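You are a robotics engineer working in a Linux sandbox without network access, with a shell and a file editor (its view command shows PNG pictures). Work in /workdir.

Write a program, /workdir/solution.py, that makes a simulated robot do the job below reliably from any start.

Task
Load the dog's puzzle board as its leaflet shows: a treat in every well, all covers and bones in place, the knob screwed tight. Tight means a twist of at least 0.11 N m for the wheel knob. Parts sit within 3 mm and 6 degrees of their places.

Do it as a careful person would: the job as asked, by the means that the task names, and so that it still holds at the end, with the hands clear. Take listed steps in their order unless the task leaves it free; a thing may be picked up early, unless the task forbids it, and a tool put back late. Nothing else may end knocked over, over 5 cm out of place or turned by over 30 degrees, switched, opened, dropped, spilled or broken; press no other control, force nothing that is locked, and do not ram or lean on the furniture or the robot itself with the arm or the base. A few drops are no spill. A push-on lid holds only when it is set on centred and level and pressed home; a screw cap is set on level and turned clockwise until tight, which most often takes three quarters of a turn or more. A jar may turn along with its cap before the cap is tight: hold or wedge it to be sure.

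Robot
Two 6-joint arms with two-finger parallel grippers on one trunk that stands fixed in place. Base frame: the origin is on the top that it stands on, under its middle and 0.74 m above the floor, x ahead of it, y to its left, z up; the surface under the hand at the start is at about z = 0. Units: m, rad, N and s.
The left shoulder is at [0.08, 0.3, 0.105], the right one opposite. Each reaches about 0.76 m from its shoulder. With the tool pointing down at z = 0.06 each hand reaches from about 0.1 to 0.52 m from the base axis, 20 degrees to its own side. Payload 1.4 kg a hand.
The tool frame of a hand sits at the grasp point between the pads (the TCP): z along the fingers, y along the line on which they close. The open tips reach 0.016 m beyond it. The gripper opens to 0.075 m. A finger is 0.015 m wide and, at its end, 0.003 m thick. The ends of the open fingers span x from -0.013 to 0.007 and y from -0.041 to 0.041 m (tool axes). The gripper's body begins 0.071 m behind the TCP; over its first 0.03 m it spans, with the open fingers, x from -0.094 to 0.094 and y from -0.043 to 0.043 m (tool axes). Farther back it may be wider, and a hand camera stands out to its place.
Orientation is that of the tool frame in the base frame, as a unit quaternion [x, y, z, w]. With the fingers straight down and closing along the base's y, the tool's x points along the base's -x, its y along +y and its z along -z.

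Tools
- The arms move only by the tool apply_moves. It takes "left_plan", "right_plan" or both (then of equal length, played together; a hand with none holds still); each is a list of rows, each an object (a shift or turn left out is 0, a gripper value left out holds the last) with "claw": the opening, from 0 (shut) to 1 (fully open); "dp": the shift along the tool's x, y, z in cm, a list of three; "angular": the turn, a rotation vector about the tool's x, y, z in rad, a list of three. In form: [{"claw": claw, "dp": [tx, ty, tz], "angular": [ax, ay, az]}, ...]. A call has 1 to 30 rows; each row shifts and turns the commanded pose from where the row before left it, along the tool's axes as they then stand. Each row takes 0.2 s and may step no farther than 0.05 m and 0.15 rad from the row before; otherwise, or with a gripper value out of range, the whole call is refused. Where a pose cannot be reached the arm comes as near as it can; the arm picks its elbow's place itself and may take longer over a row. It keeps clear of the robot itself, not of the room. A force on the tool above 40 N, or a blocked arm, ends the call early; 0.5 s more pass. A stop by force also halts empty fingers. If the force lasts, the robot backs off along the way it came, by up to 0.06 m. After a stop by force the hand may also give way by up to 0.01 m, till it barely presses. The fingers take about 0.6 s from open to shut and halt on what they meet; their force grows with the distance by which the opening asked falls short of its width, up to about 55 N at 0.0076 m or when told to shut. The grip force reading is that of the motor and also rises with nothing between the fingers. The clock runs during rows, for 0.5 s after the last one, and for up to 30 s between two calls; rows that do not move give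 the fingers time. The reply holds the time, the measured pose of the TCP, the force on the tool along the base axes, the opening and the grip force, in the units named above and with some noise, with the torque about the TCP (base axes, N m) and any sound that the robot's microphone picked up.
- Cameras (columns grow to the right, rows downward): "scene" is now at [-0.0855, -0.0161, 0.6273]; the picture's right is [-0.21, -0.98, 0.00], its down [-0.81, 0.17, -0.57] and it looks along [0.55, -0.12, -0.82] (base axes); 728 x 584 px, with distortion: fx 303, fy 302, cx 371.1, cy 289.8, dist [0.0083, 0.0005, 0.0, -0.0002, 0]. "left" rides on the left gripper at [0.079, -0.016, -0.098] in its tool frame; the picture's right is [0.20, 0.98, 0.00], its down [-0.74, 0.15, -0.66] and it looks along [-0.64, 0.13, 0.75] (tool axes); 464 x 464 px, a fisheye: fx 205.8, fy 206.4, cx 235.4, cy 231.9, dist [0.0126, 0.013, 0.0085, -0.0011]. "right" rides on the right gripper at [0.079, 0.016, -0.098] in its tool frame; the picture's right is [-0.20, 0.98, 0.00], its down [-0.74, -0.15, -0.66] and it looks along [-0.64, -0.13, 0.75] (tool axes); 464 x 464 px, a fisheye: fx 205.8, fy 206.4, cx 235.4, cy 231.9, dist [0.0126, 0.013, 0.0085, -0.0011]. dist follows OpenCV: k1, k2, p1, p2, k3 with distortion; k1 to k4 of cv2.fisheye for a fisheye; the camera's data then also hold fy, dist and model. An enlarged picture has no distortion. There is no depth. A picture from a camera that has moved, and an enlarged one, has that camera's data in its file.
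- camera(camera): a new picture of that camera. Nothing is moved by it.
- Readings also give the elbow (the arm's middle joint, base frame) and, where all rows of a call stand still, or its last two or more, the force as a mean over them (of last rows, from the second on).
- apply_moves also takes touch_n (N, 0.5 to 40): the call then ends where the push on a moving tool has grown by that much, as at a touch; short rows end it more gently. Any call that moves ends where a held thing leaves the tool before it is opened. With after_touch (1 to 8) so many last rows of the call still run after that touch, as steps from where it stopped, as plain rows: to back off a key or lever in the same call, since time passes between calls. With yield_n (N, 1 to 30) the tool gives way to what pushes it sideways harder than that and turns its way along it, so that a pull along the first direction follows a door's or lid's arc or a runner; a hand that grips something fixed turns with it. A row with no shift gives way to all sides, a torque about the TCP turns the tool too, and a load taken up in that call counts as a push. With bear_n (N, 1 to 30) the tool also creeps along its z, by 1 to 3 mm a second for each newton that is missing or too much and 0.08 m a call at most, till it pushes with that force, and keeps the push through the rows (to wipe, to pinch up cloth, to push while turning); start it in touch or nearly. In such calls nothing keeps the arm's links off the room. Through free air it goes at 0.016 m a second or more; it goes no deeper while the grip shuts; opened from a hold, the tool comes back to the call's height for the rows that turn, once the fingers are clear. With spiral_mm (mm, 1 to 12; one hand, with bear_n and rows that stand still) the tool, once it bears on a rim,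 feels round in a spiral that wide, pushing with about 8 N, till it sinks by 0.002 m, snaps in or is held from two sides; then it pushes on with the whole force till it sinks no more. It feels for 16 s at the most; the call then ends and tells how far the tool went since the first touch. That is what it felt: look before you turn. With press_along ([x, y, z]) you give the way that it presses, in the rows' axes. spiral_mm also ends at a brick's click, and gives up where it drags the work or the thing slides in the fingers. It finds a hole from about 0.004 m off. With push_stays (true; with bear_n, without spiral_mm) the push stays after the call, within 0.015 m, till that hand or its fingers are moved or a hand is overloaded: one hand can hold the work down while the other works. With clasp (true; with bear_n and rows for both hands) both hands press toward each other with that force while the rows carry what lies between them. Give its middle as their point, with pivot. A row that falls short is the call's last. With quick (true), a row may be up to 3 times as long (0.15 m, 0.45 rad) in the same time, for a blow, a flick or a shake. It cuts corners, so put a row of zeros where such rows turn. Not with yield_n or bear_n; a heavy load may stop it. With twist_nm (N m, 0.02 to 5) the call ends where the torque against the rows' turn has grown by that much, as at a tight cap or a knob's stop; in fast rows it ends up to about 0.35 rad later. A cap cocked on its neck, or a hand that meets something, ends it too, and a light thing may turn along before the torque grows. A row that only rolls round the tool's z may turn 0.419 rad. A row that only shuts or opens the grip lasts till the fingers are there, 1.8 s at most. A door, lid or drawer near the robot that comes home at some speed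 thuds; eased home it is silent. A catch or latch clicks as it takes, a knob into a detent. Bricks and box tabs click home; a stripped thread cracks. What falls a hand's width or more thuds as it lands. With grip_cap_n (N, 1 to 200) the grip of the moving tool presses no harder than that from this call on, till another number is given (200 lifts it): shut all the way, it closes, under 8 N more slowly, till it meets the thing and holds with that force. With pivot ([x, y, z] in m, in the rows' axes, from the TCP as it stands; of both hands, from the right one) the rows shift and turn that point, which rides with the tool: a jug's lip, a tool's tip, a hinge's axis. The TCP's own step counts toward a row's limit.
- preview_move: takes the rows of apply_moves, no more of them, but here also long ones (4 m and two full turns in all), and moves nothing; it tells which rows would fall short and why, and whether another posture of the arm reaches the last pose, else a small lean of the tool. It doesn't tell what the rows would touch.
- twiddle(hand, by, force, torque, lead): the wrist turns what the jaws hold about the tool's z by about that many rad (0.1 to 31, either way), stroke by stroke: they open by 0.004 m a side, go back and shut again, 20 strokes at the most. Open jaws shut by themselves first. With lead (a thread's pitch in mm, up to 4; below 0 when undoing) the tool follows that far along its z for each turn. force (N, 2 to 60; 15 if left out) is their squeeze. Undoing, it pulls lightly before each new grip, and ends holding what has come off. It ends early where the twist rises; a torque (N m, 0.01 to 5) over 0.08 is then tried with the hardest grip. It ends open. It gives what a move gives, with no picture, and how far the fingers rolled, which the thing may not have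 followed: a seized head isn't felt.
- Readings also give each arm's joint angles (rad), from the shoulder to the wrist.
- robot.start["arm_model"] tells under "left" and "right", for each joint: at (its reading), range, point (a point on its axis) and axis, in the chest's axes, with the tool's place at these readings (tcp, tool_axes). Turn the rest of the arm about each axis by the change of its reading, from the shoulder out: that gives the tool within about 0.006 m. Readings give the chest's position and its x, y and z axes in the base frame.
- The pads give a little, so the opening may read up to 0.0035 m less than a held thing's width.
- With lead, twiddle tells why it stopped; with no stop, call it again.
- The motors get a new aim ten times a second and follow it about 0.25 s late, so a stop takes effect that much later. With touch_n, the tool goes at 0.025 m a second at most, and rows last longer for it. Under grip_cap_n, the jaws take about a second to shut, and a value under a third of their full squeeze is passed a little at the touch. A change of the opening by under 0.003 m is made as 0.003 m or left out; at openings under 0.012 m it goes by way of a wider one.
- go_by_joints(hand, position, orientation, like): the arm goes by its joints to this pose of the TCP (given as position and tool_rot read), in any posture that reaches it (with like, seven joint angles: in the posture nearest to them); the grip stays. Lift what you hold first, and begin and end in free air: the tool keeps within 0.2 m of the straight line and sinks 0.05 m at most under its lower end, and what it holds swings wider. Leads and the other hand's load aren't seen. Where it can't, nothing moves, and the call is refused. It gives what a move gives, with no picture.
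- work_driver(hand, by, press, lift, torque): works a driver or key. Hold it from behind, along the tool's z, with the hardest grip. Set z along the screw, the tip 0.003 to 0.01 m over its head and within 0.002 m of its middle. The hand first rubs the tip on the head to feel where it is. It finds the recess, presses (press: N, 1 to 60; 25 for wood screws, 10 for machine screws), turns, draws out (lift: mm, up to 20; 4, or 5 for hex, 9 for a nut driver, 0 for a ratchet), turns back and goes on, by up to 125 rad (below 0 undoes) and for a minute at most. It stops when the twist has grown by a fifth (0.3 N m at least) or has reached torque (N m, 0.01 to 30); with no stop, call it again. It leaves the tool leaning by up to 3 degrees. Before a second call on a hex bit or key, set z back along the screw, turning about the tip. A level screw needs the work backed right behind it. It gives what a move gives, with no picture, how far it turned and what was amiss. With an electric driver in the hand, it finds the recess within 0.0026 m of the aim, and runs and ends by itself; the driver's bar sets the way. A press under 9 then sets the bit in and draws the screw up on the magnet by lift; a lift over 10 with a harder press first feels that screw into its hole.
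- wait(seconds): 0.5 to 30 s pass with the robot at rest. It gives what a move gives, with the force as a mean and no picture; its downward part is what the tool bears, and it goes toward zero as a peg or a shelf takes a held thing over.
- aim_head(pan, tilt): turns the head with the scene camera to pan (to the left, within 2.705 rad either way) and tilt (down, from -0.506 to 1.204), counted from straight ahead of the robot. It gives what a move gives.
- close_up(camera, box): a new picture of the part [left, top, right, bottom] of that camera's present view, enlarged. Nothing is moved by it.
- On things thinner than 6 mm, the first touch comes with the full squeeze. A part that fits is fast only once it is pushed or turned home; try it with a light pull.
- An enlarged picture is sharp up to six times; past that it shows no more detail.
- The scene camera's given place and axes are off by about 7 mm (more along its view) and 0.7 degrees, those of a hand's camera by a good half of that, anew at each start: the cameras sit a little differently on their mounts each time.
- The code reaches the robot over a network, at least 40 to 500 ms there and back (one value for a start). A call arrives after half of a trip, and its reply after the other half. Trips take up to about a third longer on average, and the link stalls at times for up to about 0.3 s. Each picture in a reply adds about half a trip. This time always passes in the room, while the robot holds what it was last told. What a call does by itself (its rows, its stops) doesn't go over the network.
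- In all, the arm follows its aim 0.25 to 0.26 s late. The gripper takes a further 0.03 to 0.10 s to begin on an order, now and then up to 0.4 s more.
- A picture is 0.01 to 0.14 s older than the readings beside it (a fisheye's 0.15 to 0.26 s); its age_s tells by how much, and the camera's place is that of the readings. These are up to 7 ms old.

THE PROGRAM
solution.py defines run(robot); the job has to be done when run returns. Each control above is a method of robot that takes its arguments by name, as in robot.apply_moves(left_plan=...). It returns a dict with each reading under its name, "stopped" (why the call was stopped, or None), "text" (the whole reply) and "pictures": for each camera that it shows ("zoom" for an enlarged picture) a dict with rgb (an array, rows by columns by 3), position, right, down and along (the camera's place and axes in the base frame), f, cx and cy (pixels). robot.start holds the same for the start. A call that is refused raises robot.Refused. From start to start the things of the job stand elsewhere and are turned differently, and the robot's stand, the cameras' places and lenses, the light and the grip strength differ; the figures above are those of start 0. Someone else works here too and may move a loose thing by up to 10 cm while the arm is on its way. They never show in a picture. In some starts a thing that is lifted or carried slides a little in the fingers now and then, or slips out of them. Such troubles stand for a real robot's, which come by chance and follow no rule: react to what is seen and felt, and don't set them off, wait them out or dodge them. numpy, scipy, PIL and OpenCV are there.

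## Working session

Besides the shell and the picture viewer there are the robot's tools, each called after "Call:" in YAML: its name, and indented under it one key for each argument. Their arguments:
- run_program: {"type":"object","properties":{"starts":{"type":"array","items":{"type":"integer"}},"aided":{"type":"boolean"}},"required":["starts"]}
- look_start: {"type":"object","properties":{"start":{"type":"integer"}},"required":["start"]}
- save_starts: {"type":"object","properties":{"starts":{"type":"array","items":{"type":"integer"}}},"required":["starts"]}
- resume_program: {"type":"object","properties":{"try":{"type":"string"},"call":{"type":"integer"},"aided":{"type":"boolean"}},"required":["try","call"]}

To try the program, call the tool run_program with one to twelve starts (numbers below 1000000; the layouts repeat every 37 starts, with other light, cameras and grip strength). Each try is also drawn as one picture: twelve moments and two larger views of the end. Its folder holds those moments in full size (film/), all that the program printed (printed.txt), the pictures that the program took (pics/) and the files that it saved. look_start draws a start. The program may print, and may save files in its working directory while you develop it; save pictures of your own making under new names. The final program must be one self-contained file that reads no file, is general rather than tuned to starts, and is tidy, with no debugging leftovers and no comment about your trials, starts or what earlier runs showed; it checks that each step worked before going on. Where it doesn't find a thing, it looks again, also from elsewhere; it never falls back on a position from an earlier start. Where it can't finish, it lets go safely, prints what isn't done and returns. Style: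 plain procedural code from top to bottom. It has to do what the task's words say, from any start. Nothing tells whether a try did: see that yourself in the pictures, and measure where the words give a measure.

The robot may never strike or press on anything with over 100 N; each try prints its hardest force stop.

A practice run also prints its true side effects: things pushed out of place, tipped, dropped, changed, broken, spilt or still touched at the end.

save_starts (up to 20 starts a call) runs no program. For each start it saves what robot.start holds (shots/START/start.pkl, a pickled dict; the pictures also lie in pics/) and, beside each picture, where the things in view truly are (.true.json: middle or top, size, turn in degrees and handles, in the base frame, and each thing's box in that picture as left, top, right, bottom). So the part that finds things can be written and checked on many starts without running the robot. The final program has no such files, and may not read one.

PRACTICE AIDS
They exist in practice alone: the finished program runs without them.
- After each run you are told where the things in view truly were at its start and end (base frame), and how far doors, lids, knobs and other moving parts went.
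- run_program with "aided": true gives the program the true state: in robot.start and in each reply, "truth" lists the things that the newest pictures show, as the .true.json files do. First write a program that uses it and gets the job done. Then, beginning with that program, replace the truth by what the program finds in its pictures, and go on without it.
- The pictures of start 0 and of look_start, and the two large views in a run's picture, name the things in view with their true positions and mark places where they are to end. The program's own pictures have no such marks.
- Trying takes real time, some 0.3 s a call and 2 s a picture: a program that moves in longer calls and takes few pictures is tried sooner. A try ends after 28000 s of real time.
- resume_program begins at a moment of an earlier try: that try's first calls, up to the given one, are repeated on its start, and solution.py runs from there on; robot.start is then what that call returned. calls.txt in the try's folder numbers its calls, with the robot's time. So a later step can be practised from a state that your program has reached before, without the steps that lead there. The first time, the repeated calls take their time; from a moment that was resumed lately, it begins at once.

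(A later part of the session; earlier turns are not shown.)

```bash
cd /workdir && cat src/b_vision.py
```

```text
# ---------------------------------------------------------------- pictures

def develop(raw, gains, camera_pose, fingers=()):
    """A picture with its colour cast taken out, its hue and saturation, its camera's pose, and where fingers show."""
    pic = {key: raw[key] for key in ('f', 'fy', 'cx', 'cy', 'dist', 'model') if key in raw}
    if 'dist' in raw:
        pic['cx'], pic['cy'] = raw['cx'] - 0.5, raw['cy'] - 0.45
    rgb = raw['rgb'].astype(np.float32) * np.float32(gains)
    soft = cv2.GaussianBlur(rgb, (0, 0), 1.0) + 1
    red, green, blue = np.moveaxis(soft, 2, 0)
    value = soft.max(2)
    pic.update(rgb=cv2.GaussianBlur(rgb, (0, 0), 0.6), soft=soft, value=value, pose=camera_pose,
               hue=(green - blue) / np.maximum(red - blue, 2), sat=1 - soft.min(2) / value,
               warm=(red > green) & (red > blue))
    pic['finger'] = (((pic['sat'] < 0.33) & (value < 85)) | (value < 22)) & (shadow(pic, fingers) > 0)
    pic['near_fingers'] = fingers  #DBG
    pic['raw'] = raw  #DBG
    pic['gains'] = gains  #DBG
    return pic


def given_pose(raw):
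    axes = Rotation.from_matrix(np.c_[raw['right'], raw['down'], raw['along']]).as_matrix()
    return pose(axes, raw['position'])


def project(pic, points):
    """The pixels of points that are given in the camera's frame."""
    x, y, z = points[..., 0], points[..., 1], points[..., 2]
    if pic.get('model') == 'fisheye':
        r = np.hypot(x, y) + 1e-12
        angle = np.arctan2(r, z)
        scale = angle * np.polyval([*pic['dist'][::-1], 1], angle * angle) / r
    else:
        scale = 1 / np.maximum(z, 1e-3)
        if 'dist' in pic:
            r2 = np.minimum((x * x + y * y) * scale * scale, 9)
            scale = scale * (1 + r2 * (pic['dist'][0] + r2 * pic['dist'][1]))
    return np.stack([pic['f'] * x * scale + pic['cx'], pic.get('fy', pic['f']) * y * scale + pic['cy']], -1)


def pixels(pic, points):
    """The pixels of points that are given in the base frame."""
    return project(pic, apply(inv(pic['pose']), points))


def in_view(pic, uv, margin=3):
    rows, columns = pic['value'].shape
    u, v = uv[..., 0], uv[..., 1]
    seen = (u > margin) & (u < columns - 1 - margin) & (v > margin) & (v < rows - 1 - margin)
    if pic.get('model') == 'fisheye':
        seen &= np.hypot(u - columns / 2, v - rows / 2) < columns / 2 - 5 - margin
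    return seen


def sample(image, uv):
    flat = uv.reshape(uv.shape[0], -1, 2).astype(np.float32)
    values = cv2.remap(np.asarray(image, np.float32), flat[..., 0], flat[..., 1], cv2.INTER_LINEAR,
                       borderMode=cv2.BORDER_REPLICATE)
    return values.reshape(uv.shape[:-1] + image.shape[2:])


def colour(pic, kind):
    """How much each pixel has the colour of a kind of thing, from 0 to 1."""
    if kind not in pic:
        red, green, blue = np.moveaxis(pic['soft'], 2, 0)
        hue, sat, warm, value = pic['hue'], pic['sat'], pic['warm'], pic['value']
        if kind == 'wheel':
            match = ramp(green / np.maximum(red, blue), 1.02, 1.25) * ramp(blue / red, 0.6, 0.85) * ramp(value, 15, 25)
        elif kind == 'slider':
            match = ramp(blue / red, 1.15, 1.6) * ramp(blue / green, 1.05, 1.25)
        elif kind == 'knob':
            match = warm * ramp(hue, 0.2, 0.12) * ramp(sat, 0.35, 0.48)
        elif kind == 'cup':
            match = warm * ramp(hue, 0.2, 0.27) * ramp(sat, 0.66, 0.76) * ramp(value, 40, 65)
        elif kind == 'treat':
            match = warm * ramp(hue, 0.1, 0.17) * ramp(hue, 0.38, 0.31) * ramp(sat, 0.35, 0.48) * ramp(sat, 0.9, 0.82)
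        elif kind == 'bone':
            match = ramp(sat, 0.36, 0.2) * ramp(value, 70, 100)
        elif kind == 'table':
            match = warm * ramp(hue, 0.2, 0.26) * ramp(sat, 0.3, 0.4) * ramp(sat, 0.85, 0.78) * ramp(value, 35, 50)
        elif kind == 'board':
            match = warm * ramp(hue, 0.45, 0.52) * ramp(sat, 0.2, 0.3) * ramp(value, 60, 90)
        else:
            match = warm * ramp(hue, 0.2, 0.27) * ramp(hue, 0.85, 0.75) * ramp(sat, 0.2, 0.3)
        pic[kind] = match.astype(np.float32)
    return pic[kind]


def cast_gains(raw):
    """The gains that give the wooden top, which fills most of the picture, its known colour."""
    rgb = cv2.GaussianBlur(raw['rgb'].astype(np.float32), (0, 0), 2).reshape(-1, 3) + 1
    ratios = rgb[:, 1:] / rgb[:, :1]
    wood = (rgb[:, 0] > 70) & (ratios[:, 0] > 0.5) & (ratios[:, 0] < 0.8) & (ratios[:, 1] > 0.28) & (ratios[:, 1] < 0.63)
    wood &= ratios[:, 0] - ratios[:, 1] < 0.53 * (1 - ratios[:, 1])
    if wood.sum() < 2000:
        return np.ones(3)
    return np.r_[1, np.array([0.655, 0.435]) / np.median(ratios[wood], 0)]


# ---------------------------------------------------------------- edge fitting

def slope_of(pic, T, points, normals):
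    """The pixels of the points and how they move along their normals with each twist of T."""
    uv = project(pic, apply(T, points))
    steps = np.concatenate([np.broadcast_to(np.eye(3)[:, None], (3, len(points), 3)),
                            np.cross(np.eye(3)[:, None], points[None])])
    moved = project(pic, apply(T, points + 1e-5 * steps))
    return uv, ((moved - uv) * normals).sum(2).T / 1e-5


def across(uv, normals, reach):
    """Sampling places on short lines across an edge, half a pixel apart, and their offsets."""
    offsets = np.arange(-reach - 3, reach + 3.01, 0.5)
    along = np.c_[normals[:, 1], -normals[:, 0]]
    return offsets, (uv[:, None, None] + offsets[None, :, None, None] * normals[:, None, None]
                     + np.array([-1.2, 0, 1.2])[None, None, :, None] * along[:, None, None])


def strongest(offsets, contrast, weight, reach, least):
    """On each line the offset of the best contrast peak, and whether there is one."""
    middle = offsets[5:-5]
    peak = (contrast >= np.roll(contrast, 1, 1)) & (contrast >= np.roll(contrast, -1, 1))
    score = contrast * weight * peak * np.exp(-0.35 * (middle / reach) ** 2)
    k = score[:, 1:-1].argmax(1) + 1
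    i = np.arange(len(k))
    a, b, c = contrast[i, k - 1], contrast[i, k], contrast[i, k + 1]
    fine = np.clip(0.5 * (a - c) / np.minimum(a - 2 * b + c, -1e-6), -1, 1)
    return middle[k] + 0.5 * fine, score[i, k] > least


def align(pics, edges, T, prior, spread, pivot, reaches):
    """Moves the pose T (thing in camera) until the thing's edges lie on those of the pictures.

    The thing is believed to be at prior, within spread along and about the axes of pivot.
    Gives the pose, the number of edge points that fit, and the number that should show."""
    fitting = wanted = 0
    for reach in reaches:
        found = [(pic, *edges(pic, T, reach)) for pic in pics]
        wanted = sum(item[4] for item in found)
        found = [item for item in found if len(item[1])]
        fitting = 0
        for _ in range(3 if found else 0):
            rows, gaps = [], []
            for pic, points, seen, normals, _ in found:
                uv, J = slope_of(pic, T @ pivot, apply(inv(pivot), points), normals)
                rows.append(J)
                gaps.append(((seen - uv) * normals).sum(1))
            J, gap = np.vstack(rows), np.concatenate(gaps)
            weight = 1 / (1 + (gap / max(0.25 * reach, 0.5)) ** 2) / max(0.7, 0.3 * reach) ** 2
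            drift = untwist(inv(prior @ pivot) @ T @ pivot)
            step = np.linalg.solve(J.T @ (J * weight[:, None]) + np.diag(spread ** -2.0),
                                   J.T @ (weight * gap) - drift / spread ** 2)
            T = T @ pivot @ twist(step) @ inv(pivot)
            fitting = int((abs(gap) < max(0.5 * reach, 0.8)).sum())
    return T, fitting, wanted


# ---------------------------------------------------------------- the board in a picture

def relief(xy, margin=0.0):
    """The board's height over its top at places in its frame; what is high counts as wider by margin."""
    y = xy[..., 1]
    aside = np.minimum(abs(xy[..., 0] - TRACKS[0]), abs(xy[..., 0] - TRACKS[1]))
    height = np.where((abs(xy) < BOARD_HALF + np.expand_dims(margin, -1)).all(-1), 0.0, -BOARD_TOP)
    height[(aside < 21.1 * MM - margin) & (abs(y + 2 * MM) < 52 * MM - margin)] = -RECESS
    for seat in SEATS:
        height[distance(xy, seat) < 22.8 * MM - margin] = -RECESS
    for well, depth in WELLS:
        height[distance(xy, well) < WELL_RADIUS - margin] = -depth
    height[(abs(aside - 21 * MM) < 5.2 * MM + margin) & (abs(y - 28 * MM) < 28 * MM + margin)] = RAIL_TOP
    height[distance(xy, POST) < 4 * MM + margin] = POST_TOP
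    return height


def behind_board(eye, points):
    """Which points the board hides from the eye; both are given in its frame."""
    hidden = np.zeros(len(points), bool)
    for level in (-RECESS, 0.0, RAIL_TOP):
        share = (level - points[:, 2]) / (eye[2] - points[:, 2])
        crossing = points[:, :2] + share[:, None] * (eye[:2] - points[:, :2])
        hidden |= (points[:, 2] < level - 0.2 * MM) & (relief(crossing, 0.7 * MM) >= level)
    return hidden


def board_model():
    """Points on the board's edges and the level directions to their brighter sides."""
    points, normals = [], []

    def circle(centre, z, radius, count):
        points.extend(ring(radius * MM, z, centre, count))
        normals.extend(ring(1, count=count))

    def line(a, b, z, normal, count):
        t = np.linspace(0.07, 0.93, count)[:, None]
        points.extend(np.c_[np.array(a) * (1 - t) + np.array(b) * t, np.full(count, z)] * MM)
        normals.extend([(*normal, 0)] * count)

    for s in (-1, 1):
        line((-180, 85 * s), (180, 85 * s), 0, (0, -s), 70)
        line((165 * s, -92), (165 * s, 92), 0, (-s, 0), 36)
    for well in WHEEL_WELLS:
        circle(well, 0, 15, 32)
    for seat in SEATS:
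        circle(seat, 0, 22.8, 48)
        circle(seat, -RECESS, 15, 32)
    for well in SLIDER_WELLS:
        x = well[0] / MM
        circle(well, -RECESS, 15, 32)
        line((x - 21, -54.1), (x + 21, -54.1), 0, (0, -1), 14)
        line((x - 13, 50), (x + 13, 50), 0, (0, 1), 8)
        for s in (-1, 1):
            line((x + 21.1 * s, -54), (x + 21.1 * s, -4), 0, (s, 0), 16)
            line((x + 15.8 * s, 0), (x + 15.8 * s, 56), 3.4, (-s, 0), 12)
            line((x + 26.2 * s, 0), (x + 26.2 * s, 56), 3.4, (s, 0), 12)
            line((x + 17 * s, -0.2), (x + 25 * s, -0.2), 3.4, (0, -1), 3)
            line((x + 17 * s, 56.1), (x + 25 * s, 56.1), 3.4, (0, 1), 3)
    return np.array(points), np.array(normals, float)


BOARD_POINTS, BOARD_NORMALS = board_model()


def board_outline(pic, T):
    """The board's edge points that its own shape does not hide, with their pixels and normals."""
    eye = inv(T)[:3, 3]
    hidden = behind_board(eye, BOARD_POINTS)
    hidden |= (BOARD_POINTS[:, 2] > 0) & (((eye - BOARD_POINTS) * BOARD_NORMALS).sum(1) > 0)
    uv = project(pic, apply(T, BOARD_POINTS))
    shown = ~hidden & (apply(T, BOARD_POINTS)[:, 2] > 0.02) & in_view(pic, uv)
    points, outward, uv = BOARD_POINTS[shown], BOARD_NORMALS[shown], uv[shown]
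    along = project(pic, apply(T, points + 1e-4 * np.cross(outward, [0, 0, 1]))) - uv
    normals = np.c_[along[:, 1], -along[:, 0]] / (np.hypot(*along.T)[:, None] + 1e-12)
    normals *= np.sign(((project(pic, apply(T, points + 1e-4 * outward)) - uv) * normals).sum(1))[:, None]
    return points, uv, normals


def board_edges(pic, T, reach):
    """Looks for the board's edges within reach pixels of where the pose T puts them."""
    points, uv, normals = board_outline(pic, T)
    if len(points):
        bare = sample(colour(pic, 'wood') * pic.get('uncovered', 1), uv[:, None])[:, 0] > 0.5
        points, uv, normals = points[bare], uv[bare], normals[bare]
    if not len(points):
        return points, uv, normals, 0
    offsets, places = across(uv, normals, reach)
    light = sample(pic['rgb'], places).mean(2) @ np.float32([0.3, 0.7, 0])
    wood = sample(colour(pic, 'wood'), places[:, :, 1])
    rise = light[:, 7:-3] - light[:, 3:-7]
    weight = wood[:, 10:] * wood[:, :-10] / (light[:, 7:-3] + light[:, 3:-7] + 10)
    offset, good = strongest(offsets, rise, weight, reach, 0.028)
    seen = uv + (offset + 0.2)[:, None] * normals
    return points[good], seen[good], normals[good], len(points)


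def board_guesses(pic, T, turn, step):
    """The few best poses of the board among those that differ from T by a turn of the camera."""
    points, _, normals = board_outline(pic, T)
    if len(points) < 30:
        return []
    light = cv2.GaussianBlur(np.log(pic['rgb'] @ np.float32([0.3, 0.7, 0]) + 10), (0, 0), 2.2)
    wood = cv2.erode(colour(pic, 'wood') * pic.get('uncovered', 1), np.ones((7, 7)))
    slopes = np.dstack([cv2.Sobel(light, cv2.CV_32F, 1, 0) * wood, cv2.Sobel(light, cv2.CV_32F, 0, 1) * wood])
    angles = np.arange(-turn, turn + 1e-6, step)
    turns = box(angles, angles, angles[::2])
    turned = np.einsum('kij,nj->kni', Rotation.from_rotvec(turns).as_matrix(), apply(T, points[::2]))
    scores = np.clip((sample(slopes, project(pic, turned)) * normals[::2]).sum(2), -0.3, 0.3).sum(1)
    best = []
    for k in np.argsort(-scores)[:60]:
        if all(np.linalg.norm(turns[k] - other) > 2.5 * step for other in best):
            best.append(turns[k])
    return [twist(np.r_[0, 0, 0, t]) @ T for t in best[:4]]


def from_above(pic, image, z, cell, xs=MAP_X, ys=MAP_Y):
    """An image laid on the level plane at height z, 0 where out of view, and the cells' places."""
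    x, y = np.meshgrid(np.arange(*xs, cell), np.arange(*ys, cell), indexing='ij')
    uv = pixels(pic, np.dstack([x, y, np.full(x.shape, z)]))
    return sample(image, uv) * in_view(pic, uv, 1), np.dstack([x, y])


def spot_slab(pic, evidence, half, z):
    """The pose, up to a half turn, of the rectangle at height z that stands out best in an image."""
    cell = 5 * MM
    top, places = from_above(pic, evidence, z, cell)
    grid = np.dstack(np.meshgrid(*[np.arange(-42, 43) * cell] * 2, indexing='ij'))
    best = (-np.inf, None)
    for yaw in np.arange(0, 180, 3) * DEG:
        beyond = (abs(grid @ rz(yaw)[:2, :2]) - half).max(2)
        inside, around = beyond < 0, (beyond > 0) & (beyond < 0.02)
        score = cv2.filter2D(top, -1, np.float32(inside / inside.sum() - around / around.sum()),
                             borderType=cv2.BORDER_CONSTANT)
        k = np.unravel_index(score.argmax(), score.shape)
        if score[k] > best[0]:
            best = (score[k], upright(places[k], z, yaw))
    return best[1]


def shadow(pic, solids):
    """An image that is 1 where convex solids, given as points in the base frame, show."""
    image = np.zeros(pic['value'].shape, np.float32)
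    for points in solids:
        seen = apply(inv(pic['pose']), points)
        if seen[:, 2].min() > 0.02:
            cv2.fillConvexPoly(image, cv2.convexHull(np.int32(np.round(project(pic, seen)))), 1.0)
    return cv2.dilate(image, np.ones((5, 5)))


# ---------------------------------------------------------------- parts in a picture

def turned_solid(*profile, centre=(0, 0)):
    return np.vstack([ring(r * MM, z * MM, np.array(centre) * MM) for r, z in profile])


def bevelled_plate(x, y, z):
    return np.vstack([box((-x, x), (1 - y, y - 1), (1, z - 1)), box((1 - x, x - 1), (-y, y), (1, z - 1)),
                      box((1 - x, x - 1), (1 - y, y - 1), (0, z))]) * MM


# Each part as a union of convex solids; of the wheel only its bright upper face counts.
SOLIDS = {
    'treat': [turned_solid((10.4, 0), (10.85, 1.5), (10.85, 9.7), (8.5, 12))],
    'wheel': [turned_solid((62, 5.7))],
    'knob': [turned_solid((15.9, 0), (15.9, 13), (13, 18.5), (6, 20.6))],
    'cup': [turned_solid((22.1, 0), (22.1, 7.1), (18.15, 35.1), (13.5, 41))],
    'slider': [bevelled_plate(20, 22.9, 5.6), turned_solid((7.9, 5), (7.9, 23), (6.2, 27))],
    'bone': [turned_solid((10.1, 0), (10.5, 1), (10.5, 19.9), (8.6, 22), centre=(x, y))
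             for x in (-9, 9) for y in (-15.2, 15.2)] + [box((-8.7, 8.7), (-15, 15), (0, 20.5)) * MM],
}
WHEEL_HOLE = ring(14 * MM, 5.7 * MM, (0, -38 * MM))
WHEEL_HUB = turned_solid((14, 6), (14, 23))


def flatten(T, points):
    seen = apply(T, points)
    return seen[:, :2] / np.maximum(seen[:, 2:], 0.01)


def within(corners, spots, margin):
    """Which spots lie inside a convex polygon whose corners run as those of cv2.convexHull do."""
    sides = np.roll(corners, -1, 0) - corners
    sides /= np.hypot(*sides.T)[:, None] + 1e-12
    toward = spots[:, None] - corners[None]
    return (sides[:, 0] * toward[..., 1] - sides[:, 1] * toward[..., 0]).min(1) > margin


def part_outline(pic, kind, T):
    """Points on a part's silhouette at the pose T, their pixels and their outward normals."""
    def hull(solid):
        return solid[cv2.convexHull(np.float32(flatten(T, solid)), returnPoints=False)[:, 0]]

    def walk(corners):
        closed = np.vstack([corners, corners[:1]])
        lengths = np.r_[0, np.cumsum(np.hypot(*np.diff(flatten(T, closed), axis=0).T))]
        at = np.arange(0, lengths[-1], PARTS[kind]['radius'] / 22 / np.linalg.norm(T[:3, 3]))
        k = np.searchsorted(lengths, at, 'right') - 1
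        sides = closed[k + 1] - closed[k]
        return closed[k] + sides * ((at - lengths[k]) / (lengths[k + 1] - lengths[k]))[:, None], sides

    hulls = [hull(solid) for solid in SOLIDS[kind]]
    pieces = []
    for corners in hulls:
        points, sides = walk(corners)
        for other in hulls:
            if other is not corners:
                keep = ~within(flatten(T, other), flatten(T, points), -0.002)
                points, sides = points[keep], sides[keep]
        pieces.append((points, sides))
    if kind == 'wheel':
        points, sides = walk(hull(WHEEL_HOLE))
        keep = ~within(flatten(T, hull(WHEEL_HUB)), flatten(T, points), -0.002)
        pieces.append((points[keep], -sides[keep]))
    points, sides = (np.vstack(part) for part in zip(*pieces))
    if 'board_pose' in pic:
        camera = inv(pic['board_pose']) @ pic['pose']
        keep = ~behind_board(camera[:3, 3], apply(camera @ T, points))
        points, sides = points[keep], sides[keep]
    uv = project(pic, apply(T, points))
    along = project(pic, apply(T, points + 0.01 * sides)) - uv
    return points, uv, np.c_[along[:, 1], -along[:, 0]] / (np.hypot(*along.T)[:, None] + 1e-12)


def part_edges(pic, kind, T, reach):
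    """Looks for a part's silhouette within reach pixels of where the pose T puts it."""
    points, uv, normals = part_outline(pic, kind, T)
    shown = in_view(pic, uv)
    if shown.any():
        shown &= sample(pic['finger'], uv[:, None] + np.array([-2, 0, 3])[:, None] * normals[:, None]).max(1) < 0.5
    points, uv, normals = points[shown], uv[shown], normals[shown]
    if not len(points):
        return points, uv, normals, 0
    offsets, places = across(uv, normals, reach)
    rgb = sample(pic['rgb'], places).mean(2)
    contrast = np.linalg.norm(rgb[:, 7:-3] - rgb[:, 3:-7], axis=2)
    own = sample(colour(pic, kind), places[:, :, 1])
    finger = sample(pic['finger'], places[:, :, 1])
    if kind == 'bone':
        sat = sample(pic['sat'], places).mean(2)
        weight = ramp(sat[:, 10:] - sat[:, :-10], 0.02, 0.1) * ramp(sat[:, :-10], 0.5, 0.4) * ramp(sat[:, 10:], 0.3, 0.42)
    else:
        weight = np.maximum(own[:, :-10] - own[:, 10:], 0)
    weight = weight * (1 - finger[:, 10:]) * (1 - finger[:, :-10])
    offset, good = strongest(offsets, contrast, weight, reach, 2.5)
    return points[good], (uv + offset[:, None] * normals)[good], normals[good], len(points)


def hole_turn(pic, T):
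    """The turn that brings the hole of the wheel at T (in the camera) to where the picture shows it."""
    middle = WHEEL_HOLE.mean(0)
    turns = np.array([upright((0, 0), 0, yaw) for yaw in np.arange(0, 360, 1.5) * DEG])
    score = 0
    for size, weight in ((0.5, 0.4), (0.85, 0.6), (1.15, -0.6)):
        uv = project(pic, spread_out(T @ turns, middle + size * (WHEEL_HOLE - middle)))
        score = score + weight * (sample((1 - colour(pic, 'wheel')) * ~pic['finger'], uv) * in_view(pic, uv)).mean(1)
    return turns[score.argmax() if score.max() > max(0.35, score[0] + 0.08) else 0]


def fit_part(pic, kind, guesses, spread, pivot=np.eye(4), slack=6 * MM):
    """A part's pose in the base frame and the share of its outline that fits.

    Of the guessed poses, each shifted in the picture by up to slack, the best is refined."""
    guesses = [inv(pic['pose']) @ guess for guess in guesses]
    per_m = pic['f'] / np.linalg.norm(guesses[0][:3, 3])
    step = max(1.0, min(slack, PARTS[kind]['radius']) / 8 * per_m)
    steps = np.arange(-slack * per_m, slack * per_m + 1e-6, step)
    shifts = box(steps, steps, [0])[:, :2]
    own = cv2.GaussianBlur(colour(pic, kind), (0, 0), 0.6 * step)
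    free = cv2.erode(np.float32(~pic['finger']), np.ones((5, 5)))
    best, T, prior = -np.inf, guesses[0], guesses[0]
    for guess in guesses:
        points, uv, normals = part_outline(pic, kind, guess)
        if len(points) < 8:
            continue
        inner, outer = (uv[None, ::2] + shifts[:, None] + side * 1.5 * step * normals[::2] for side in (-1, 1))
        scores = ((sample(own, inner) - sample(own, outer)) * sample(free, outer) * in_view(pic, outer)).mean(1)
        if scores.max() > best:
            du, dv = shifts[scores.argmax()] / pic['f']
            best, prior = scores.max(), guess
            T = pose(guess[:3, :3], apply(twist([0, 0, 0, -dv, du, 0]), guess[:3, 3]))

    def edges(pic, T, reach):
        return part_edges(pic, kind, T, reach)

    reaches = [max(2.0, k * step) for k in (3, 2, 1.3)] + [1.6 + 1.5 * PARTS[kind]['rough'] * per_m] * 2
    T, fitting, wanted = align([pic], edges, T, prior, spread, pivot, reaches)
    if kind == 'wheel':
        turn = hole_turn(pic, T)
        T, fitting, wanted = align([pic], edges, T @ turn, prior @ turn, spread, inv(turn) @ pivot, reaches[2:])
    whole = len(part_outline(pic, kind, T)[0])
    return pic['pose'] @ T, fitting / max(wanted, 0.4 * whole, 20)


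def fit_standing(pic, kind, xy, z, yaws=None, slack=8 * MM, z_spread=1.5 * MM):
    """The pose of a part that stands upright near xy on a surface at height z, and how well it fits."""
    period = PARTS[kind]['period']
    yaws = np.arange(0, period or 0.1, 12 * DEG) if yaws is None else yaws
    spread = np.array([0.03, 0.03, z_spread, 0.3 * DEG, 0.3 * DEG, 15 * DEG if period else 1e-3])
    T, fit = fit_part(pic, kind, [upright(xy, z, yaw) for yaw in yaws], spread, slack=slack)
    if period:
        T, fit = fit_part(pic, kind, [upright(T[:2, 3], z, yaw_of(T))], spread, slack=2 * MM)
    return T, fit


def spot_parts(pic, kind, z, xs=MAP_X, ys=MAP_Y):
    """Scores and places of blobs with the colour and size of a part that stands at height z."""
    part = PARTS[kind]
    cell = max(2 * MM, part['radius'] / 10)
    level = z + part['height'] * {'wheel': 0.2, 'slider': 0.25, 'bone': 0.9}.get(kind, 0.5)
    top, places = from_above(pic, colour(pic, kind), level, cell, xs, ys)
    r = np.hypot(*np.meshgrid(*[np.arange(-21, 22) * cell / part['radius']] * 2))
    core, rim = r < 0.8, (r > 1.35) & (r < 1.9)
    score = cv2.filter2D(top, -1, np.float32(core / core.sum() - 1.3 * rim / rim.sum()))
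    score = cv2.GaussianBlur(score, (0, 0), 1.0)
    peaks = (score > 0.2) & (score == ndimage.maximum_filter(score, int(2.4 * part['radius'] / cell) | 1))
    return list(zip(score[peaks], places[peaks]))
```

```bash
cd /workdir && cat src/c_motion.py
```

```text
# ---------------------------------------------------------------- what is in the way

def finger(side, opening):
    """Points on a finger in the tool's frame."""
    return np.array([(x, side * (opening / MM / 2 + y), z) for z, x_from, x_to, thick in FINGER
                     for x in np.linspace(x_from, x_to, 4) for y in (0, thick)]) * MM


def hand_points(hand, opening):
    """Points on the hand in the tool's frame, and the extra room that each has to stand for."""
    fingers = np.vstack([finger(side, opening) for side in (-1, 1)])
    body = np.vstack([box(np.linspace(-94, 10, 6), np.linspace(-43, 43, 5), [-71]), box([-94], (-43, 43), [-105]),
                      box((40, 62, 79, 95), np.array([-17, 0, 17]) - 16 * SIDE[hand], (-76, -115)),
                      box((-84, -4), (-40, 40), (-166, -240))]) * MM
    return np.vstack([fingers, body]), np.r_[np.zeros(len(fingers)), np.full(len(body), 12 * MM)]


def ground(S, xy, margin=0.0):
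    """The height of table, tray and board at places in the base frame."""
    height = np.maximum(BOARD_TOP + relief(local(S['board'], xy), margin), 0)
    beyond = (abs(local(S['tray'], xy)) - TRAY_HALF).max(-1) - margin
    return np.maximum(height, np.where(beyond > 0, 0, np.where(beyond > -12 * MM - 2 * margin, TRAY_RIM, TRAY_FLOOR)))


def skyline(S, xy, margin, skip=None):
    """The height of all known things but the part skip, each taken as wider by margin."""
    height = ground(S, xy, margin)
    for part in S['parts']:
        if part is not skip:
            shape = PARTS[part['kind']]
            T = part['pose']
            off = distance(xy, T[:2, 3]) - margin
            steps = [(shape['radius'], shape['height'])]
            if part['kind'] in ('wheel', 'slider'):
                steps = [(shape['radius'], 9 * MM), (shape['width'] / 2, shape['height'])]
            for radius, top in steps:
                height = np.where(off < radius, np.maximum(height, T[2, 3] + top), height)
    return height


def intrusion(S, hand, points):
    """For each set of points, how deep it reaches over other people's things or into the robot's own room."""
    xy, z = points[..., :2], points[..., 2]
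    cells = (xy - [MAP_X[0], MAP_Y[0]]) / MAP_CELL
    strange = sample(S['clutter'], cells[..., ::-1]) + 15 * MM
    other = FOOT['left' if hand == 'right' else 'right']
    parked = 0.075 - np.hypot(np.maximum(xy[..., 0] - np.where(z > 0.3, 0.28, other[0]), 0), xy[..., 1] - other[1])
    own = 0.065 - distance(xy, FOOT[hand])
    mast = 0.05 - np.hypot(xy[..., 0] - 0.01 + 0.2 * z, xy[..., 1])
    return np.maximum(np.max([strange, 3 * parked, 3 * own, 3 * mast], 0).max(-1), 0)


def wall_gap(S, hand, q, points):
    """For each posture, with its points on the hand, how far hand and elbow stay from the table's two ends."""
    elbow = 0.02 + 0.264 * np.sin(q[:, 1]) - 0.06 * np.maximum(np.cos(q[:, 1] + q[:, 2]), 0) - 0.045
    corners = FOOT[hand][1] + (elbow * np.sin(q[:, 0]))[:, None] + np.cos(q[:, :1]) * [-0.045, 0.045]
    y = np.hstack([corners, points[..., 1]])
    return np.minimum(y - S['walls'][0], S['walls'][1] - y).min(1)


def strain(S, hand, tools, opening, rise, skip=None, caution=1.0):
    """How awkward each of many tool poses is, with a lift by rise; inf where it can't be had."""
    offsets = S['errors'][hand][:6]
    q = backward(hand, tools)
    room = np.minimum(joint_room(q - offsets), joint_room(backward(hand, raised(tools, rise)) - offsets))
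    able = room > 0.06 * caution
    cost = np.where(able, 8 * np.maximum(0.2 - room, 0), np.inf)
    if able.any():
        points, extra = hand_points(hand, opening)
        points = spread_out(tools[able], points)
        for margin, price in ((1.5 * MM * caution, 5), (4 * MM, 0.7), (9 * MM, 0.5)):
            gap = (points[..., 2] - skyline(S, points[..., :2], margin + extra, skip) - extra / 2).min(1)
            cost[able] += price * np.clip((2 * MM - gap) / (2 * MM), 0, 1 if price < 1 else 5)
            if price > 1 and caution == 1:
                cost[able] += np.where(gap < 0.5 * MM, np.inf, 0)
        depth = intrusion(S, hand, points)
        gap = wall_gap(S, hand, q[able], points)
        cost[able] += np.where((depth > 0.06) | (gap < 8 * MM * caution), np.inf, depth / (6 * MM) + 3 * ramp(gap, 0.03, 0))
    return cost


# ---------------------------------------------------------------- moving an arm

def order(S, control, **arguments):
    """Gives the robot an order and keeps its readings. Tells whether it ran to its end."""
    S['now'] = getattr(S['robot'], control)(**arguments)
    if S['now']['stopped']: log('   STOPPED', control, S['now']['time_s'], S['now']['stopped'])  #DBG
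    if 'sound' in S['now']['text'] or 'heard' in S['now']['text']: log('   TEXT', [l for l in S['now']['text'].split('\n') if 'sound' in l or 'heard' in l])  #DBG
    S['calls'] = S.get('calls', 0) + 1  #DBG
    return not S['now']['stopped']


def reading(S, hand):
    return pose(Rotation.from_quat(S['now'][hand + '_tool_rot']).as_matrix(), S['now'][hand + '_position'])


def joints_now(S, hand):
    return backward(hand, reading(S, hand))


def tool_now(S, hand):
    return true_tool(hand, S['errors'][hand], joints_now(S, hand))


def jaws(S, hand, opening, force=200):
    """Opens or shuts the fingers and gives the width at which they stand."""
    rows = [{'claw': float(np.clip(opening / FULL_OPENING, 0, 1))}, {'dp': [0, 0, 0]}]
    order(S, 'apply_moves', grip_cap_n=force, **{hand + '_plan': rows})
    return S['now'][hand + '_grip_width']


def follow(S, hand, path, opening=None, aim=None, **options):
    """Takes the arm through a list of joint readings, a row for each, and lets it come to rest.

    aim is the posture that the arm was last told to take, if something has kept it from there."""
    poses = [reading(S, hand) if aim is None else forward(hand, aim)] + [forward(hand, q) for q in path]
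    rows = []
    for before, after in zip(poses, poses[1:]):
        step = untwist(inv(before) @ after)
        pieces = int(max(np.linalg.norm(step[:3]) / 0.048, np.linalg.norm(step[3:]) / 0.145)) + 1
        for k in range(pieces):
            turned = twist(step * k / pieces)[:3, :3]
            rows.append({'dp': (100 * step[:3] @ turned / pieces).tolist(), 'angular': (step[3:] / pieces).tolist()})
    rows += [{'dp': [0, 0, 0]}, {'dp': [0, 0, 0]}]
    if opening is not None:
        rows[0]['claw'] = float(min(opening / FULL_OPENING, 1))
    return all(order(S, 'apply_moves', **{hand + '_plan': rows[k:k + 30]}, **options) for k in range(0, len(rows), 30))


def lines(S, hand, corners, pace):
    """Joint readings, pace apart, that take the tool in straight lines through a list of poses."""
    path = []
    for start, end in zip([tool_now(S, hand)] + corners, corners):
        step = untwist(inv(start) @ end)
        count = int(max(np.linalg.norm(step[:3]) / pace, np.linalg.norm(step[3:]) / 0.1)) + 1
        path += [joints_for(S, hand, start @ twist(step * (k + 1) / count)) for k in range(count)]
    return list(np.clip(path, JOINT_LOW, JOINT_HIGH))


def straight(S, hand, T, pace=10 * MM, **options):
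    return follow(S, hand, lines(S, hand, [T], pace), **options)


def press(S, hand, corners, pace=2.5 * MM):
    """Aims the tool at poses that it may be kept from, then eases off where it has got to."""
    path = lines(S, hand, corners, pace)
    if follow(S, hand, path):
        log('      pressed', (tool_now(S, hand)[:3, 3] - corners[-1][:3, 3]) / MM, S['now'][hand + '_contact_force'])  #DBG
        follow(S, hand, [joints_now(S, hand)], aim=path[-1])


def settle(S, hand, T, within=0.7 * MM, tries=4):
    """Moves the tool to the pose T and takes out what the joints' friction leaves."""
    for _ in range(tries):
        if not straight(S, hand, T):
            return False
        now = tool_now(S, hand)
        log('      settle', (now[:3, 3] - T[:3, 3]) / MM, untwist(inv(T) @ now)[3:] / DEG)  #DBG
        if apart(now, T) < within and abs(now[2, 3] - T[2, 3]) < max(within, 1 * MM):
            break
    return True


def through(hand, corners):
    """Joint readings, a row apart, that lead gently from each of a list of postures to the next."""
    path = []
    for a, b in zip(corners, corners[1:]):
        poses = [forward(hand, q) for q in np.linspace(a, b, 5)]
        steps = np.array([untwist(inv(A) @ B) for A, B in zip(poses, poses[1:])])
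        count = int(5 * max(np.linalg.norm(steps[:, :3], axis=1).max() / 0.045,
                            np.linalg.norm(steps[:, 3:], axis=1).max() / 0.14)) + 1
        t = np.arange(1, count + 1) / count
        path += [a + (b - a) * share for share in t - 0.04 * np.sin(2 * np.pi * t)]
    return path


def above(S, hand, T, height):
    """The joint readings that put the tool that high over the pose T, leaning outward where they must."""
    T = raised(T, height)
    outward = np.arctan2(*(T[1::-1, 3] - FOOT[hand][1::-1]))
    postures = []
    for lean in np.arange(0, 40, 3) * DEG:
        R = rz(outward) @ ry(-lean) @ rz(-outward) @ T[:3, :3]
        postures.append(joints_for(S, hand, pose(R, T[:3, 3])))
        if joint_room(postures[-1]) > 0.03:
            break
    return np.clip(max(postures, key=joint_room), JOINT_LOW + 0.02, JOINT_HIGH - 0.02)


def lifted(S, hand, q, height):
    """The posture q with the tool brought up to at least that height."""
    T = true_tool(hand, S['errors'][hand], q)
    return q if T[2, 3] >= height else above(S, hand, T, height - T[2, 3])


def travel(S, hand, goal, opening=None):
    """Takes the arm to the joint readings goal, as low as is safe for the hand and what it holds."""
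    if S['out'] not in (None, hand):
        park(S, S['out'])
    S['out'] = hand
    part = S['held']
    points, extra = hand_points(hand, opening or S['now'][hand + '_grip_width'])
    if part:
        rim = apply(inv(part['grip']), ring(PARTS[part['kind']]['radius'], count=16))
        points, extra = np.vstack([points, rim]), np.r_[extra, np.full(len(rim), 10 * MM)]
    start = joints_now(S, hand)
    best = (np.inf, None)
    for drawn_in in (0.0, 0.5, 1.0):
        for height in np.arange(0.06, 0.2, 0.015):
            a, b = lifted(S, hand, start, height), lifted(S, hand, goal, height)
            inner = [np.r_[q[0], q[1:4] + drawn_in * (DRAWN_IN - q[1:4]), q[4:]] for q in (a, b)]
            corners = [start]
            for q in (a, *inner, b, goal):
                if abs(q - corners[-1]).max() > 1e-6:
                    corners.append(q)
            postures = np.vstack([np.linspace(p, q, int(abs(q - p).max() / 0.08) + 2)
                                  for p, q in zip(corners, corners[1:] or corners)])
            swept = spread_out(np.array([true_tool(hand, S['errors'][hand], q, np.full(4, 1.0)) for q in postures]), points)
            gap = swept[..., 2] - np.maximum(skyline(S, swept[..., :2], 12 * MM + extra, part), PARTS['cup']['height'])
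            shortfall = np.maximum(18 * MM - gap.min(1), 0) + intrusion(S, hand, swept)
            shortfall += 3 * np.maximum(20 * MM - wall_gap(S, hand, postures, swept), 0)
            unavoidable = np.maximum(shortfall[0] - 5 * MM * np.arange(len(postures)),
                                     shortfall[-1] - 5 * MM * np.arange(len(postures))[::-1])
            risk = np.maximum(shortfall - np.maximum(unavoidable, 0), 0).max()
            cost = risk + 0.02 * height + 0.004 * drawn_in
            if cost < best[0]:
                best = (cost, corners, risk, height, drawn_in)
            if risk == 0:
                break
        if best[2] == 0:
            break
    log('    travel', hand, 'risk', best[2] / MM, 'height', best[3], 'in', best[4])  #DBG
    done = follow(S, hand, through(hand, best[1]), opening)
    log('      miss', (reading(S, hand)[:3, 3] - forward(hand, goal)[:3, 3]) / MM, (joints_now(S, hand) - goal) / DEG)  #DBG
    return done


def park(S, hand):
    """Draws the arm up, out of the other arm's way and out of the head camera's view."""
    S['out'] = None
    for _ in range(3):
        start = joints_now(S, hand)
        if abs(start - PARKED).max() < 0.08:
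            break
        follow(S, hand, through(hand, [start, lifted(S, hand, start, 0.14), np.r_[start[0], RAISED[1:]], RAISED, PARKED]))
```

```bash
cd /workdir && cat src/d_look.py
```

```text
# ---------------------------------------------------------------- looking

def photograph(S, camera, points=None):
    """A camera's picture or, with points, an enlarged one that just holds them."""
    robot = S['robot']
    eye, fingers = S.get('head'), []
    if camera in HANDS:
        tool = tool_now(S, camera)
        eye = tool @ mount(camera, S['errors'][camera])
        leeway = box((-3, 3), (-3, 3), (-3, 3))[:, None] * MM
        fingers = [apply(tool, (finger(side, S['now'][camera + '_grip_width']) + leeway).reshape(-1, 3)) for side in (-1, 1)]
    if points is None:
        raw = robot.camera(camera=camera)['pictures'][camera]
    else:
        lens = S['lenses'][camera]
        size = np.array(lens['rgb'].shape[1::-1])
        uv = project(lens, apply(inv(eye), points))
        half = np.clip((np.ptp(uv, axis=0) / size).max(), 0.14, 0.7) * size / 2
        middle = np.clip((uv.max(0) + uv.min(0)) / 2, half, size - half)
        raw = robot.close_up(camera=camera, box=[int(v) for v in (*(middle - half), *(middle + half))])['pictures']['zoom']
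    pic = develop(raw, S['gains'][camera], eye, fingers)
    if fingers: pic.update(hand=camera, opening=S['now'][camera + '_grip_width'], tool=tool)  #DBG
    S['pics'] = S.get('pics', 0) + 1; pic['n'] = S['pics']  #DBG
    if S['board'] is not None:
        pic['board_pose'] = S['board']
        pic['uncovered'] = 1 - shadow(pic, [apply(part['pose'], solid) for part in S['parts']
                                            for solid in SOLIDS[part['kind']]])
    return pic


def envelope(kind, T, margin):
    """Points round a part at the pose T."""
    shape = PARTS[kind]
    return apply(T, np.vstack([ring(shape['radius'] + margin, z, count=12) for z in (0, shape['height'])]))


def slab(T, half, low, high):
    return apply(T, box((-half[0], half[0]), (-half[1], half[1]), (low, high)))


def move_board(S, T):
    """Notes where the board now lies, and with it all that is in place on it."""
    S['board'] = upright(T[:2, 3], BOARD_TOP, yaw_of(T))
    for part in S['parts']:
        if part['place']:
            part['pose'] = S['board'] @ part['place']['rest']


def best_alignment(pic, guesses, spread, reaches):
    """Of some guesses at the board's pose in the camera, the one that fits best once refined, and how well."""
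    best = (None, 0.0)
    for guess in guesses:
        T, fitting, wanted = align([pic], board_edges, guess, guess, spread, np.eye(4), reaches)
        if fitting / max(wanted, 150) > best[1]:
            best = (T, fitting / max(wanted, 150))
    return best


def board_from_head(S):
    """The board's pose in the head camera's frame, or None."""
    pic = photograph(S, 'scene')
    spots = [spot_slab(pic, 2 * colour(pic, 'board') - colour(pic, 'wood'), BOARD_HALF, BOARD_TOP)]
    for spot in spots + ([S['board']] if S['board'] is not None else []):
        zoom = photograph(S, 'scene', slab(spot, BOARD_HALF + 0.025, -BOARD_TOP, POST_TOP))
        zoom.pop('uncovered', None)
        guesses = [guess for turn in (0, np.pi) for askew in (-3 * DEG, 0, 3 * DEG) for guess in
                   board_guesses(zoom, inv(zoom['pose']) @ spot @ upright((0, 0), 0, turn + askew), 1.5 * DEG, 0.25 * DEG)[:1]]
        T, fit = best_alignment(zoom, guesses, np.array([0.02, 0.02, 0.015, DEG, DEG, 5 * DEG]), (10, 6, 4, 3, 2, 2))
        log('  board from head', fit); keep(S, 'headboard', zoom, board=T)  #DBG
        if fit > 0.5:
            return T
    return None


def board_from_hand(S, pics, near):
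    """The board's pose as a hand's pictures show it, truest at the pose near in its frame; or None."""
    eye = pics[0]['pose']
    prior = inv(eye) @ S['board']
    spread = np.array([0.01, 0.01, 1.5 * MM, 0.3 * DEG, 0.3 * DEG, 3 * DEG])
    T, fitting, wanted = align(pics[:1], board_edges, prior, prior, spread, near, (7, 4, 2.5, 2))
    if fitting < max(0.55 * wanted, 40):
        log('      board search', fitting, wanted)  #DBG
        T, _ = best_alignment(pics[0], board_guesses(pics[0], prior, 7 * DEG, DEG), 2 * spread, (10, 6, 4, 2.5))
        if T is None:
            return None
    T, fitting, wanted = align(pics, board_edges, T, prior, spread, near, (3, 2, 2))
    log('      board', fitting, wanted, untwist(inv(prior @ near) @ T @ near) / np.repeat([MM, DEG], 3))  #DBG
    keep(S, 'handboard', pics[0], board=T)  #DBG
    if fitting < max(0.55 * wanted, 40):
        return None
    move_board(S, eye @ T)
    return eye @ T


def loose_parts(S, camera, pic, kind, near, count, reach=None):
    """The poses of up to count loose parts of a kind that a picture shows, within reach of the place near."""
    shape = PARTS[kind]
    xs, ys = (MAP_X, MAP_Y) if reach is None else [(at - reach - shape['radius'], at + reach + shape['radius']) for at in near]
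    spots = []
    for level in (0.0, BOARD_TOP):
        for score, xy in spot_parts(pic, kind, level, xs, ys):
            z = ground(S, xy[None], 0.5 * shape['radius'])[0]
            on_board = (abs(local(S['board'], xy)) < BOARD_HALF).all()
            taken = any(part['place'] and part['kind'] == kind and distance(xy, part['pose'][:2, 3]) < 1.3 * shape['radius']
                        for part in S['parts'])
            if on_board == (level > 0) and not taken:
                on_tray = kind == 'treat' and (z > 0 or on_board)
                spots.append((score + 0.5 * on_tray - distance(xy, near) * (0.4 if reach is None else 6), xy, z))
    found = []
    for _, xy, z in sorted(spots, key=lambda spot: -spot[0])[:count + 4]:
        if len(found) < count and all(distance(xy, T[:2, 3]) > shape['radius'] for T in found):
            zoom = photograph(S, camera, envelope(kind, upright(xy, z), 12 * MM))
            T, fit = fit_standing(zoom, kind, xy, z)
            log('    spot', kind, camera, xy / MM, z / MM, 'fit', fit, versus(S, kind, T)); keep(S, 'spot', zoom, kind=kind, T=T, fit=fit)  #DBG
            if fit > GOOD_FIT:
                found.append(upright(T[:2, 3], T[2, 3], yaw_of(T)))
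    return found


def new_part(kind, T):
    return dict(kind=kind, pose=T, place=None, grip=None)


def map_clutter(S, pic):
    """Maps how deep each spot of the table lies inside anything that is no thing of the job."""
    known = [slab(S['board'], BOARD_HALF + 5 * MM, -BOARD_TOP, 0), slab(S['tray'], TRAY_HALF + 10 * MM, 0, TRAY_RIM)]
    known += [envelope(part['kind'], part['pose'], 5 * MM) for part in S['parts']]
    bare, places = from_above(pic, np.maximum(colour(pic, 'table'), shadow(pic, known)), 0.0, MAP_CELL)
    strange = cv2.morphologyEx(np.uint8(bare < 0.5), cv2.MORPH_CLOSE, np.ones((3, 3)))
    strange = cv2.morphologyEx(strange, cv2.MORPH_OPEN, np.ones((3, 3))) > 0
    sideways = places[0, :, 1]
    open_top = sideways[(~strange)[(places[:, 0, 0] > 0.2) & (places[:, 0, 0] < 0.55)].mean(0) > 0.25]
    S['walls'] = (min(open_top.min(), -0.385), max(open_top.max(), 0.385))
    regions = ndimage.label(~strange)[0]
    strange |= np.bincount(regions.ravel())[regions] * MAP_CELL ** 2 < 0.03
    strange &= (places[..., 0] > 0.17) | (abs(places[..., 1]) > 0.38)
    S['clutter'] = (ndimage.distance_transform_edt(strange) - ndimage.distance_transform_edt(~strange)) * MAP_CELL
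    log('  walls', S['walls']); keep(S, 'map', pic, clutter=S['clutter'], known=known)  #DBG


def survey(S, trusted=None):
    """Looks over the table with the head camera; the part trusted has just been seen from nearer."""
    if S['out']:
        park(S, S['out'])
    T = board_from_head(S)
    if T is None and S['board'] is None:
        raise Unfinished('the board was not found')
    if T is not None:
        move_board(S, S['head'] @ T)
    pic = photograph(S, 'scene')
    S['tray'] = raised(spot_slab(pic, colour(pic, 'bone'), TRAY_HALF, TRAY_RIM), -TRAY_RIM)
    log('  survey board', versus(S, 'board', S['board']), 'tray', S['tray'][:2, 3] / MM, yaw_of(S['tray']) / DEG)  #DBG
    S['parts'] = [part for part in S['parts'] if part['place'] or part is S['held'] or part is trusted]
    for kind, shape in PARTS.items():
        kept = [part for part in S['parts'] if part['kind'] == kind]
        again = trusted is not None and trusted['kind'] == kind
        if len(kept) < shape['count']:
            found = loose_parts(S, 'scene', pic, kind, S['board'][:2, 3], shape['count'] - len(kept) + again)
            found = [T for T in found if not again or apart(T, trusted['pose']) > 1.5 * shape['radius']]
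            S['parts'] += [new_part(kind, T) for T in found[:shape['count'] - len(kept)]]
    map_clutter(S, pic)
    log('  survey found', {kind: sum(p['kind'] == kind for p in S['parts']) for kind in PARTS})  #DBG


def search(S, kind):
    """Looks for a loose part of that kind from the head and then with each hand, all over its reach."""
    survey(S)
    for hand in HANDS:
        for swing in np.array([0, -35, -70, 35, 70]) * DEG * SIDE[hand]:
            for radius in (0.22, 0.42):
                if any(part['kind'] == kind and not part['place'] for part in S['parts']):
                    return
                T = pose(rz(swing) @ ry(np.pi - 10 * DEG), FOOT[hand] + rz(swing) @ [radius, 0, 0.04])
                if strain(S, hand, T[None], FULL_OPENING, 0)[0] < 3:
                    travel(S, hand, joints_for(S, hand, T), FULL_OPENING)
                    found = loose_parts(S, hand, photograph(S, hand), kind, T[:2, 3], 1, 0.2)
                    S['parts'] += [new_part(kind, T) for T in found]


# ---------------------------------------------------------------- learning the arms' errors

def viewpoints(S, hand, count):
    """Safe and widely different postures in which the hand's camera has a good view of the board."""
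    dice = S['dice']
    tools = np.array([pose(rz(yaw) @ ry(np.pi - 25 * DEG * tilt) @ rx(15 * DEG * side),
                           [*(S['board'][:2, 3] + 0.3 * np.array([x, y])), 0.145 + 0.02 * z])
                      for yaw, (x, y, z, tilt, side) in zip(dice.uniform(-np.pi, np.pi, 4000), dice.uniform(-1, 1, (4000, 5)))])
    tools = tools[joint_room(backward(hand, tools)) > 0.12]
    tools = tools[strain(S, hand, raised(tools, -0.04), FULL_OPENING, 0.04) < 1.2]
    seen = spread_out(np.linalg.inv(tools @ mount(hand, ERRORS_MEAN)), apply(S['board'], BOARD_POINTS[::5]))
    away = np.linalg.norm(seen, axis=2)
    clear = (seen[..., 2] > 0.6 * away) & (seen[..., 1] < 0.1 * away)
    view = (clear * ramp(away, 0.45, 0.25)).mean(1)
    postures = backward(hand, tools[np.argsort(-view)[:max(len(view) // 3, count)]])
    chosen = list(postures[:1])
    while 0 < len(chosen) < min(count, len(postures)):
        gaps = np.linalg.norm((postures[:, None] - np.array(chosen)) * [1.5, 1, 1, 1.5, 3, 0.7], axis=2).min(1)
        chosen.append(postures[gaps.argmax()])
    log('  viewpoints', hand, len(view), np.sort(view)[[-1, -max(len(view) // 3, 1)]])  #DBG
    return chosen


def fit_errors(S, hands, views):
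    """Finds the errors of these arms, and the board's place, that best explain the views."""
    board = S['board']
    size = len(ERRORS_MEAN)

    def unpack(x):
        errors = {hand: ERRORS_MEAN + ERRORS_SPREAD * x[3 + k * size:3 + (k + 1) * size] for k, hand in enumerate(hands)}
        return errors, board @ upright(0.01 * x[:2], 0, DEG * x[2])

    def misfits(x):
        errors, placed = unpack(x)
        gaps = np.array([untwist(inv(placed @ eye) @ true_tool(hand, errors[hand], q, load) @ mount(hand, errors[hand]))
                         for hand, q, load, eye in views]) / np.repeat([0.5 * MM, 0.12 * DEG], 3)
        return gaps / (1 + (gaps ** 2).mean(1, keepdims=True) / 9) ** 0.25

    start = np.concatenate([np.zeros(3)] + [(S['errors'][hand] - ERRORS_MEAN) / ERRORS_SPREAD for hand in hands])
    x = least_squares(lambda x: np.r_[x, misfits(x).ravel()], start, method='lm', ftol=1e-3).x
    errors, placed = unpack(x)
    S['errors'].update(errors)
    move_board(S, placed)
    return np.sqrt((misfits(x) ** 2).mean(1))


def board_views(S, hand):
    """Looks at the board from many postures, learning on the way. Stops early if it is missed twice running."""
    views, missed = [], 0
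    for posture in viewpoints(S, hand, 14):
        travel(S, hand, np.clip(posture - S['errors'][hand][:6], JOINT_LOW, JOINT_HIGH), FULL_OPENING)
        pic = photograph(S, hand)
        guesses = board_guesses(pic, inv(pic['pose']) @ S['board'], (10 if len(views) < 3 else 5) * DEG, DEG)
        T, fit = best_alignment(pic, guesses, np.repeat([0.03, 5 * DEG], 3), (14, 10, 7, 5, 3, 2, 2))
        log('   view', hand, posture, 'fit', fit, T is not None and untwist(inv(S['board'] @ inv(T)) @ pic['pose']) / np.repeat([MM, DEG], 3)); keep(S, 'calib', pic, board=T)  #DBG
        missed = 0 if fit > 0.6 else missed + 1
        if not missed:
            q = joints_now(S, hand)
            views.append((hand, q, loads(hand, q), inv(T)))
            fit_errors(S, [hand], views)
        if len(views) == 10 or missed == 2:
            break
    park(S, hand)
    return views


def calibrate(S):
    """Learns each arm's errors from views of the board, and the head camera's from the board's place."""
    views = {}
    seen = board_from_head(S)
    for _ in range(7):
        hand = next(hand for hand in HANDS if hand not in views)
        S['errors'][hand] = ERRORS_MEAN.copy()
        views[hand] = board_views(S, hand)
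        before, seen = seen, board_from_head(S)
        corners = [slab(T, BOARD_HALF, 0, 0)[:, :2] for T in (before, seen) if T is not None]
        if len(corners) < 2 or abs(corners[0] - corners[1]).max() > 3 * MM:
            views = {}
            survey(S)
        elif len(views[hand]) < 6:
            del views[hand]
            move_board(S, S['head'] @ seen)
        elif len(views) == len(HANDS):
            misfit = fit_errors(S, HANDS, views['left'] + views['right'])
            log('  calibrated', misfit, versus(S, 'board', S['board'])); [log('   ', h, S['errors'][h][:6] / DEG, S['errors'][h][17:20] / MM) for h in HANDS]  #DBG
            S['head'] = S['board'] @ inv(seen)
            return
    raise Unfinished('the hand cameras could not measure the board')
```

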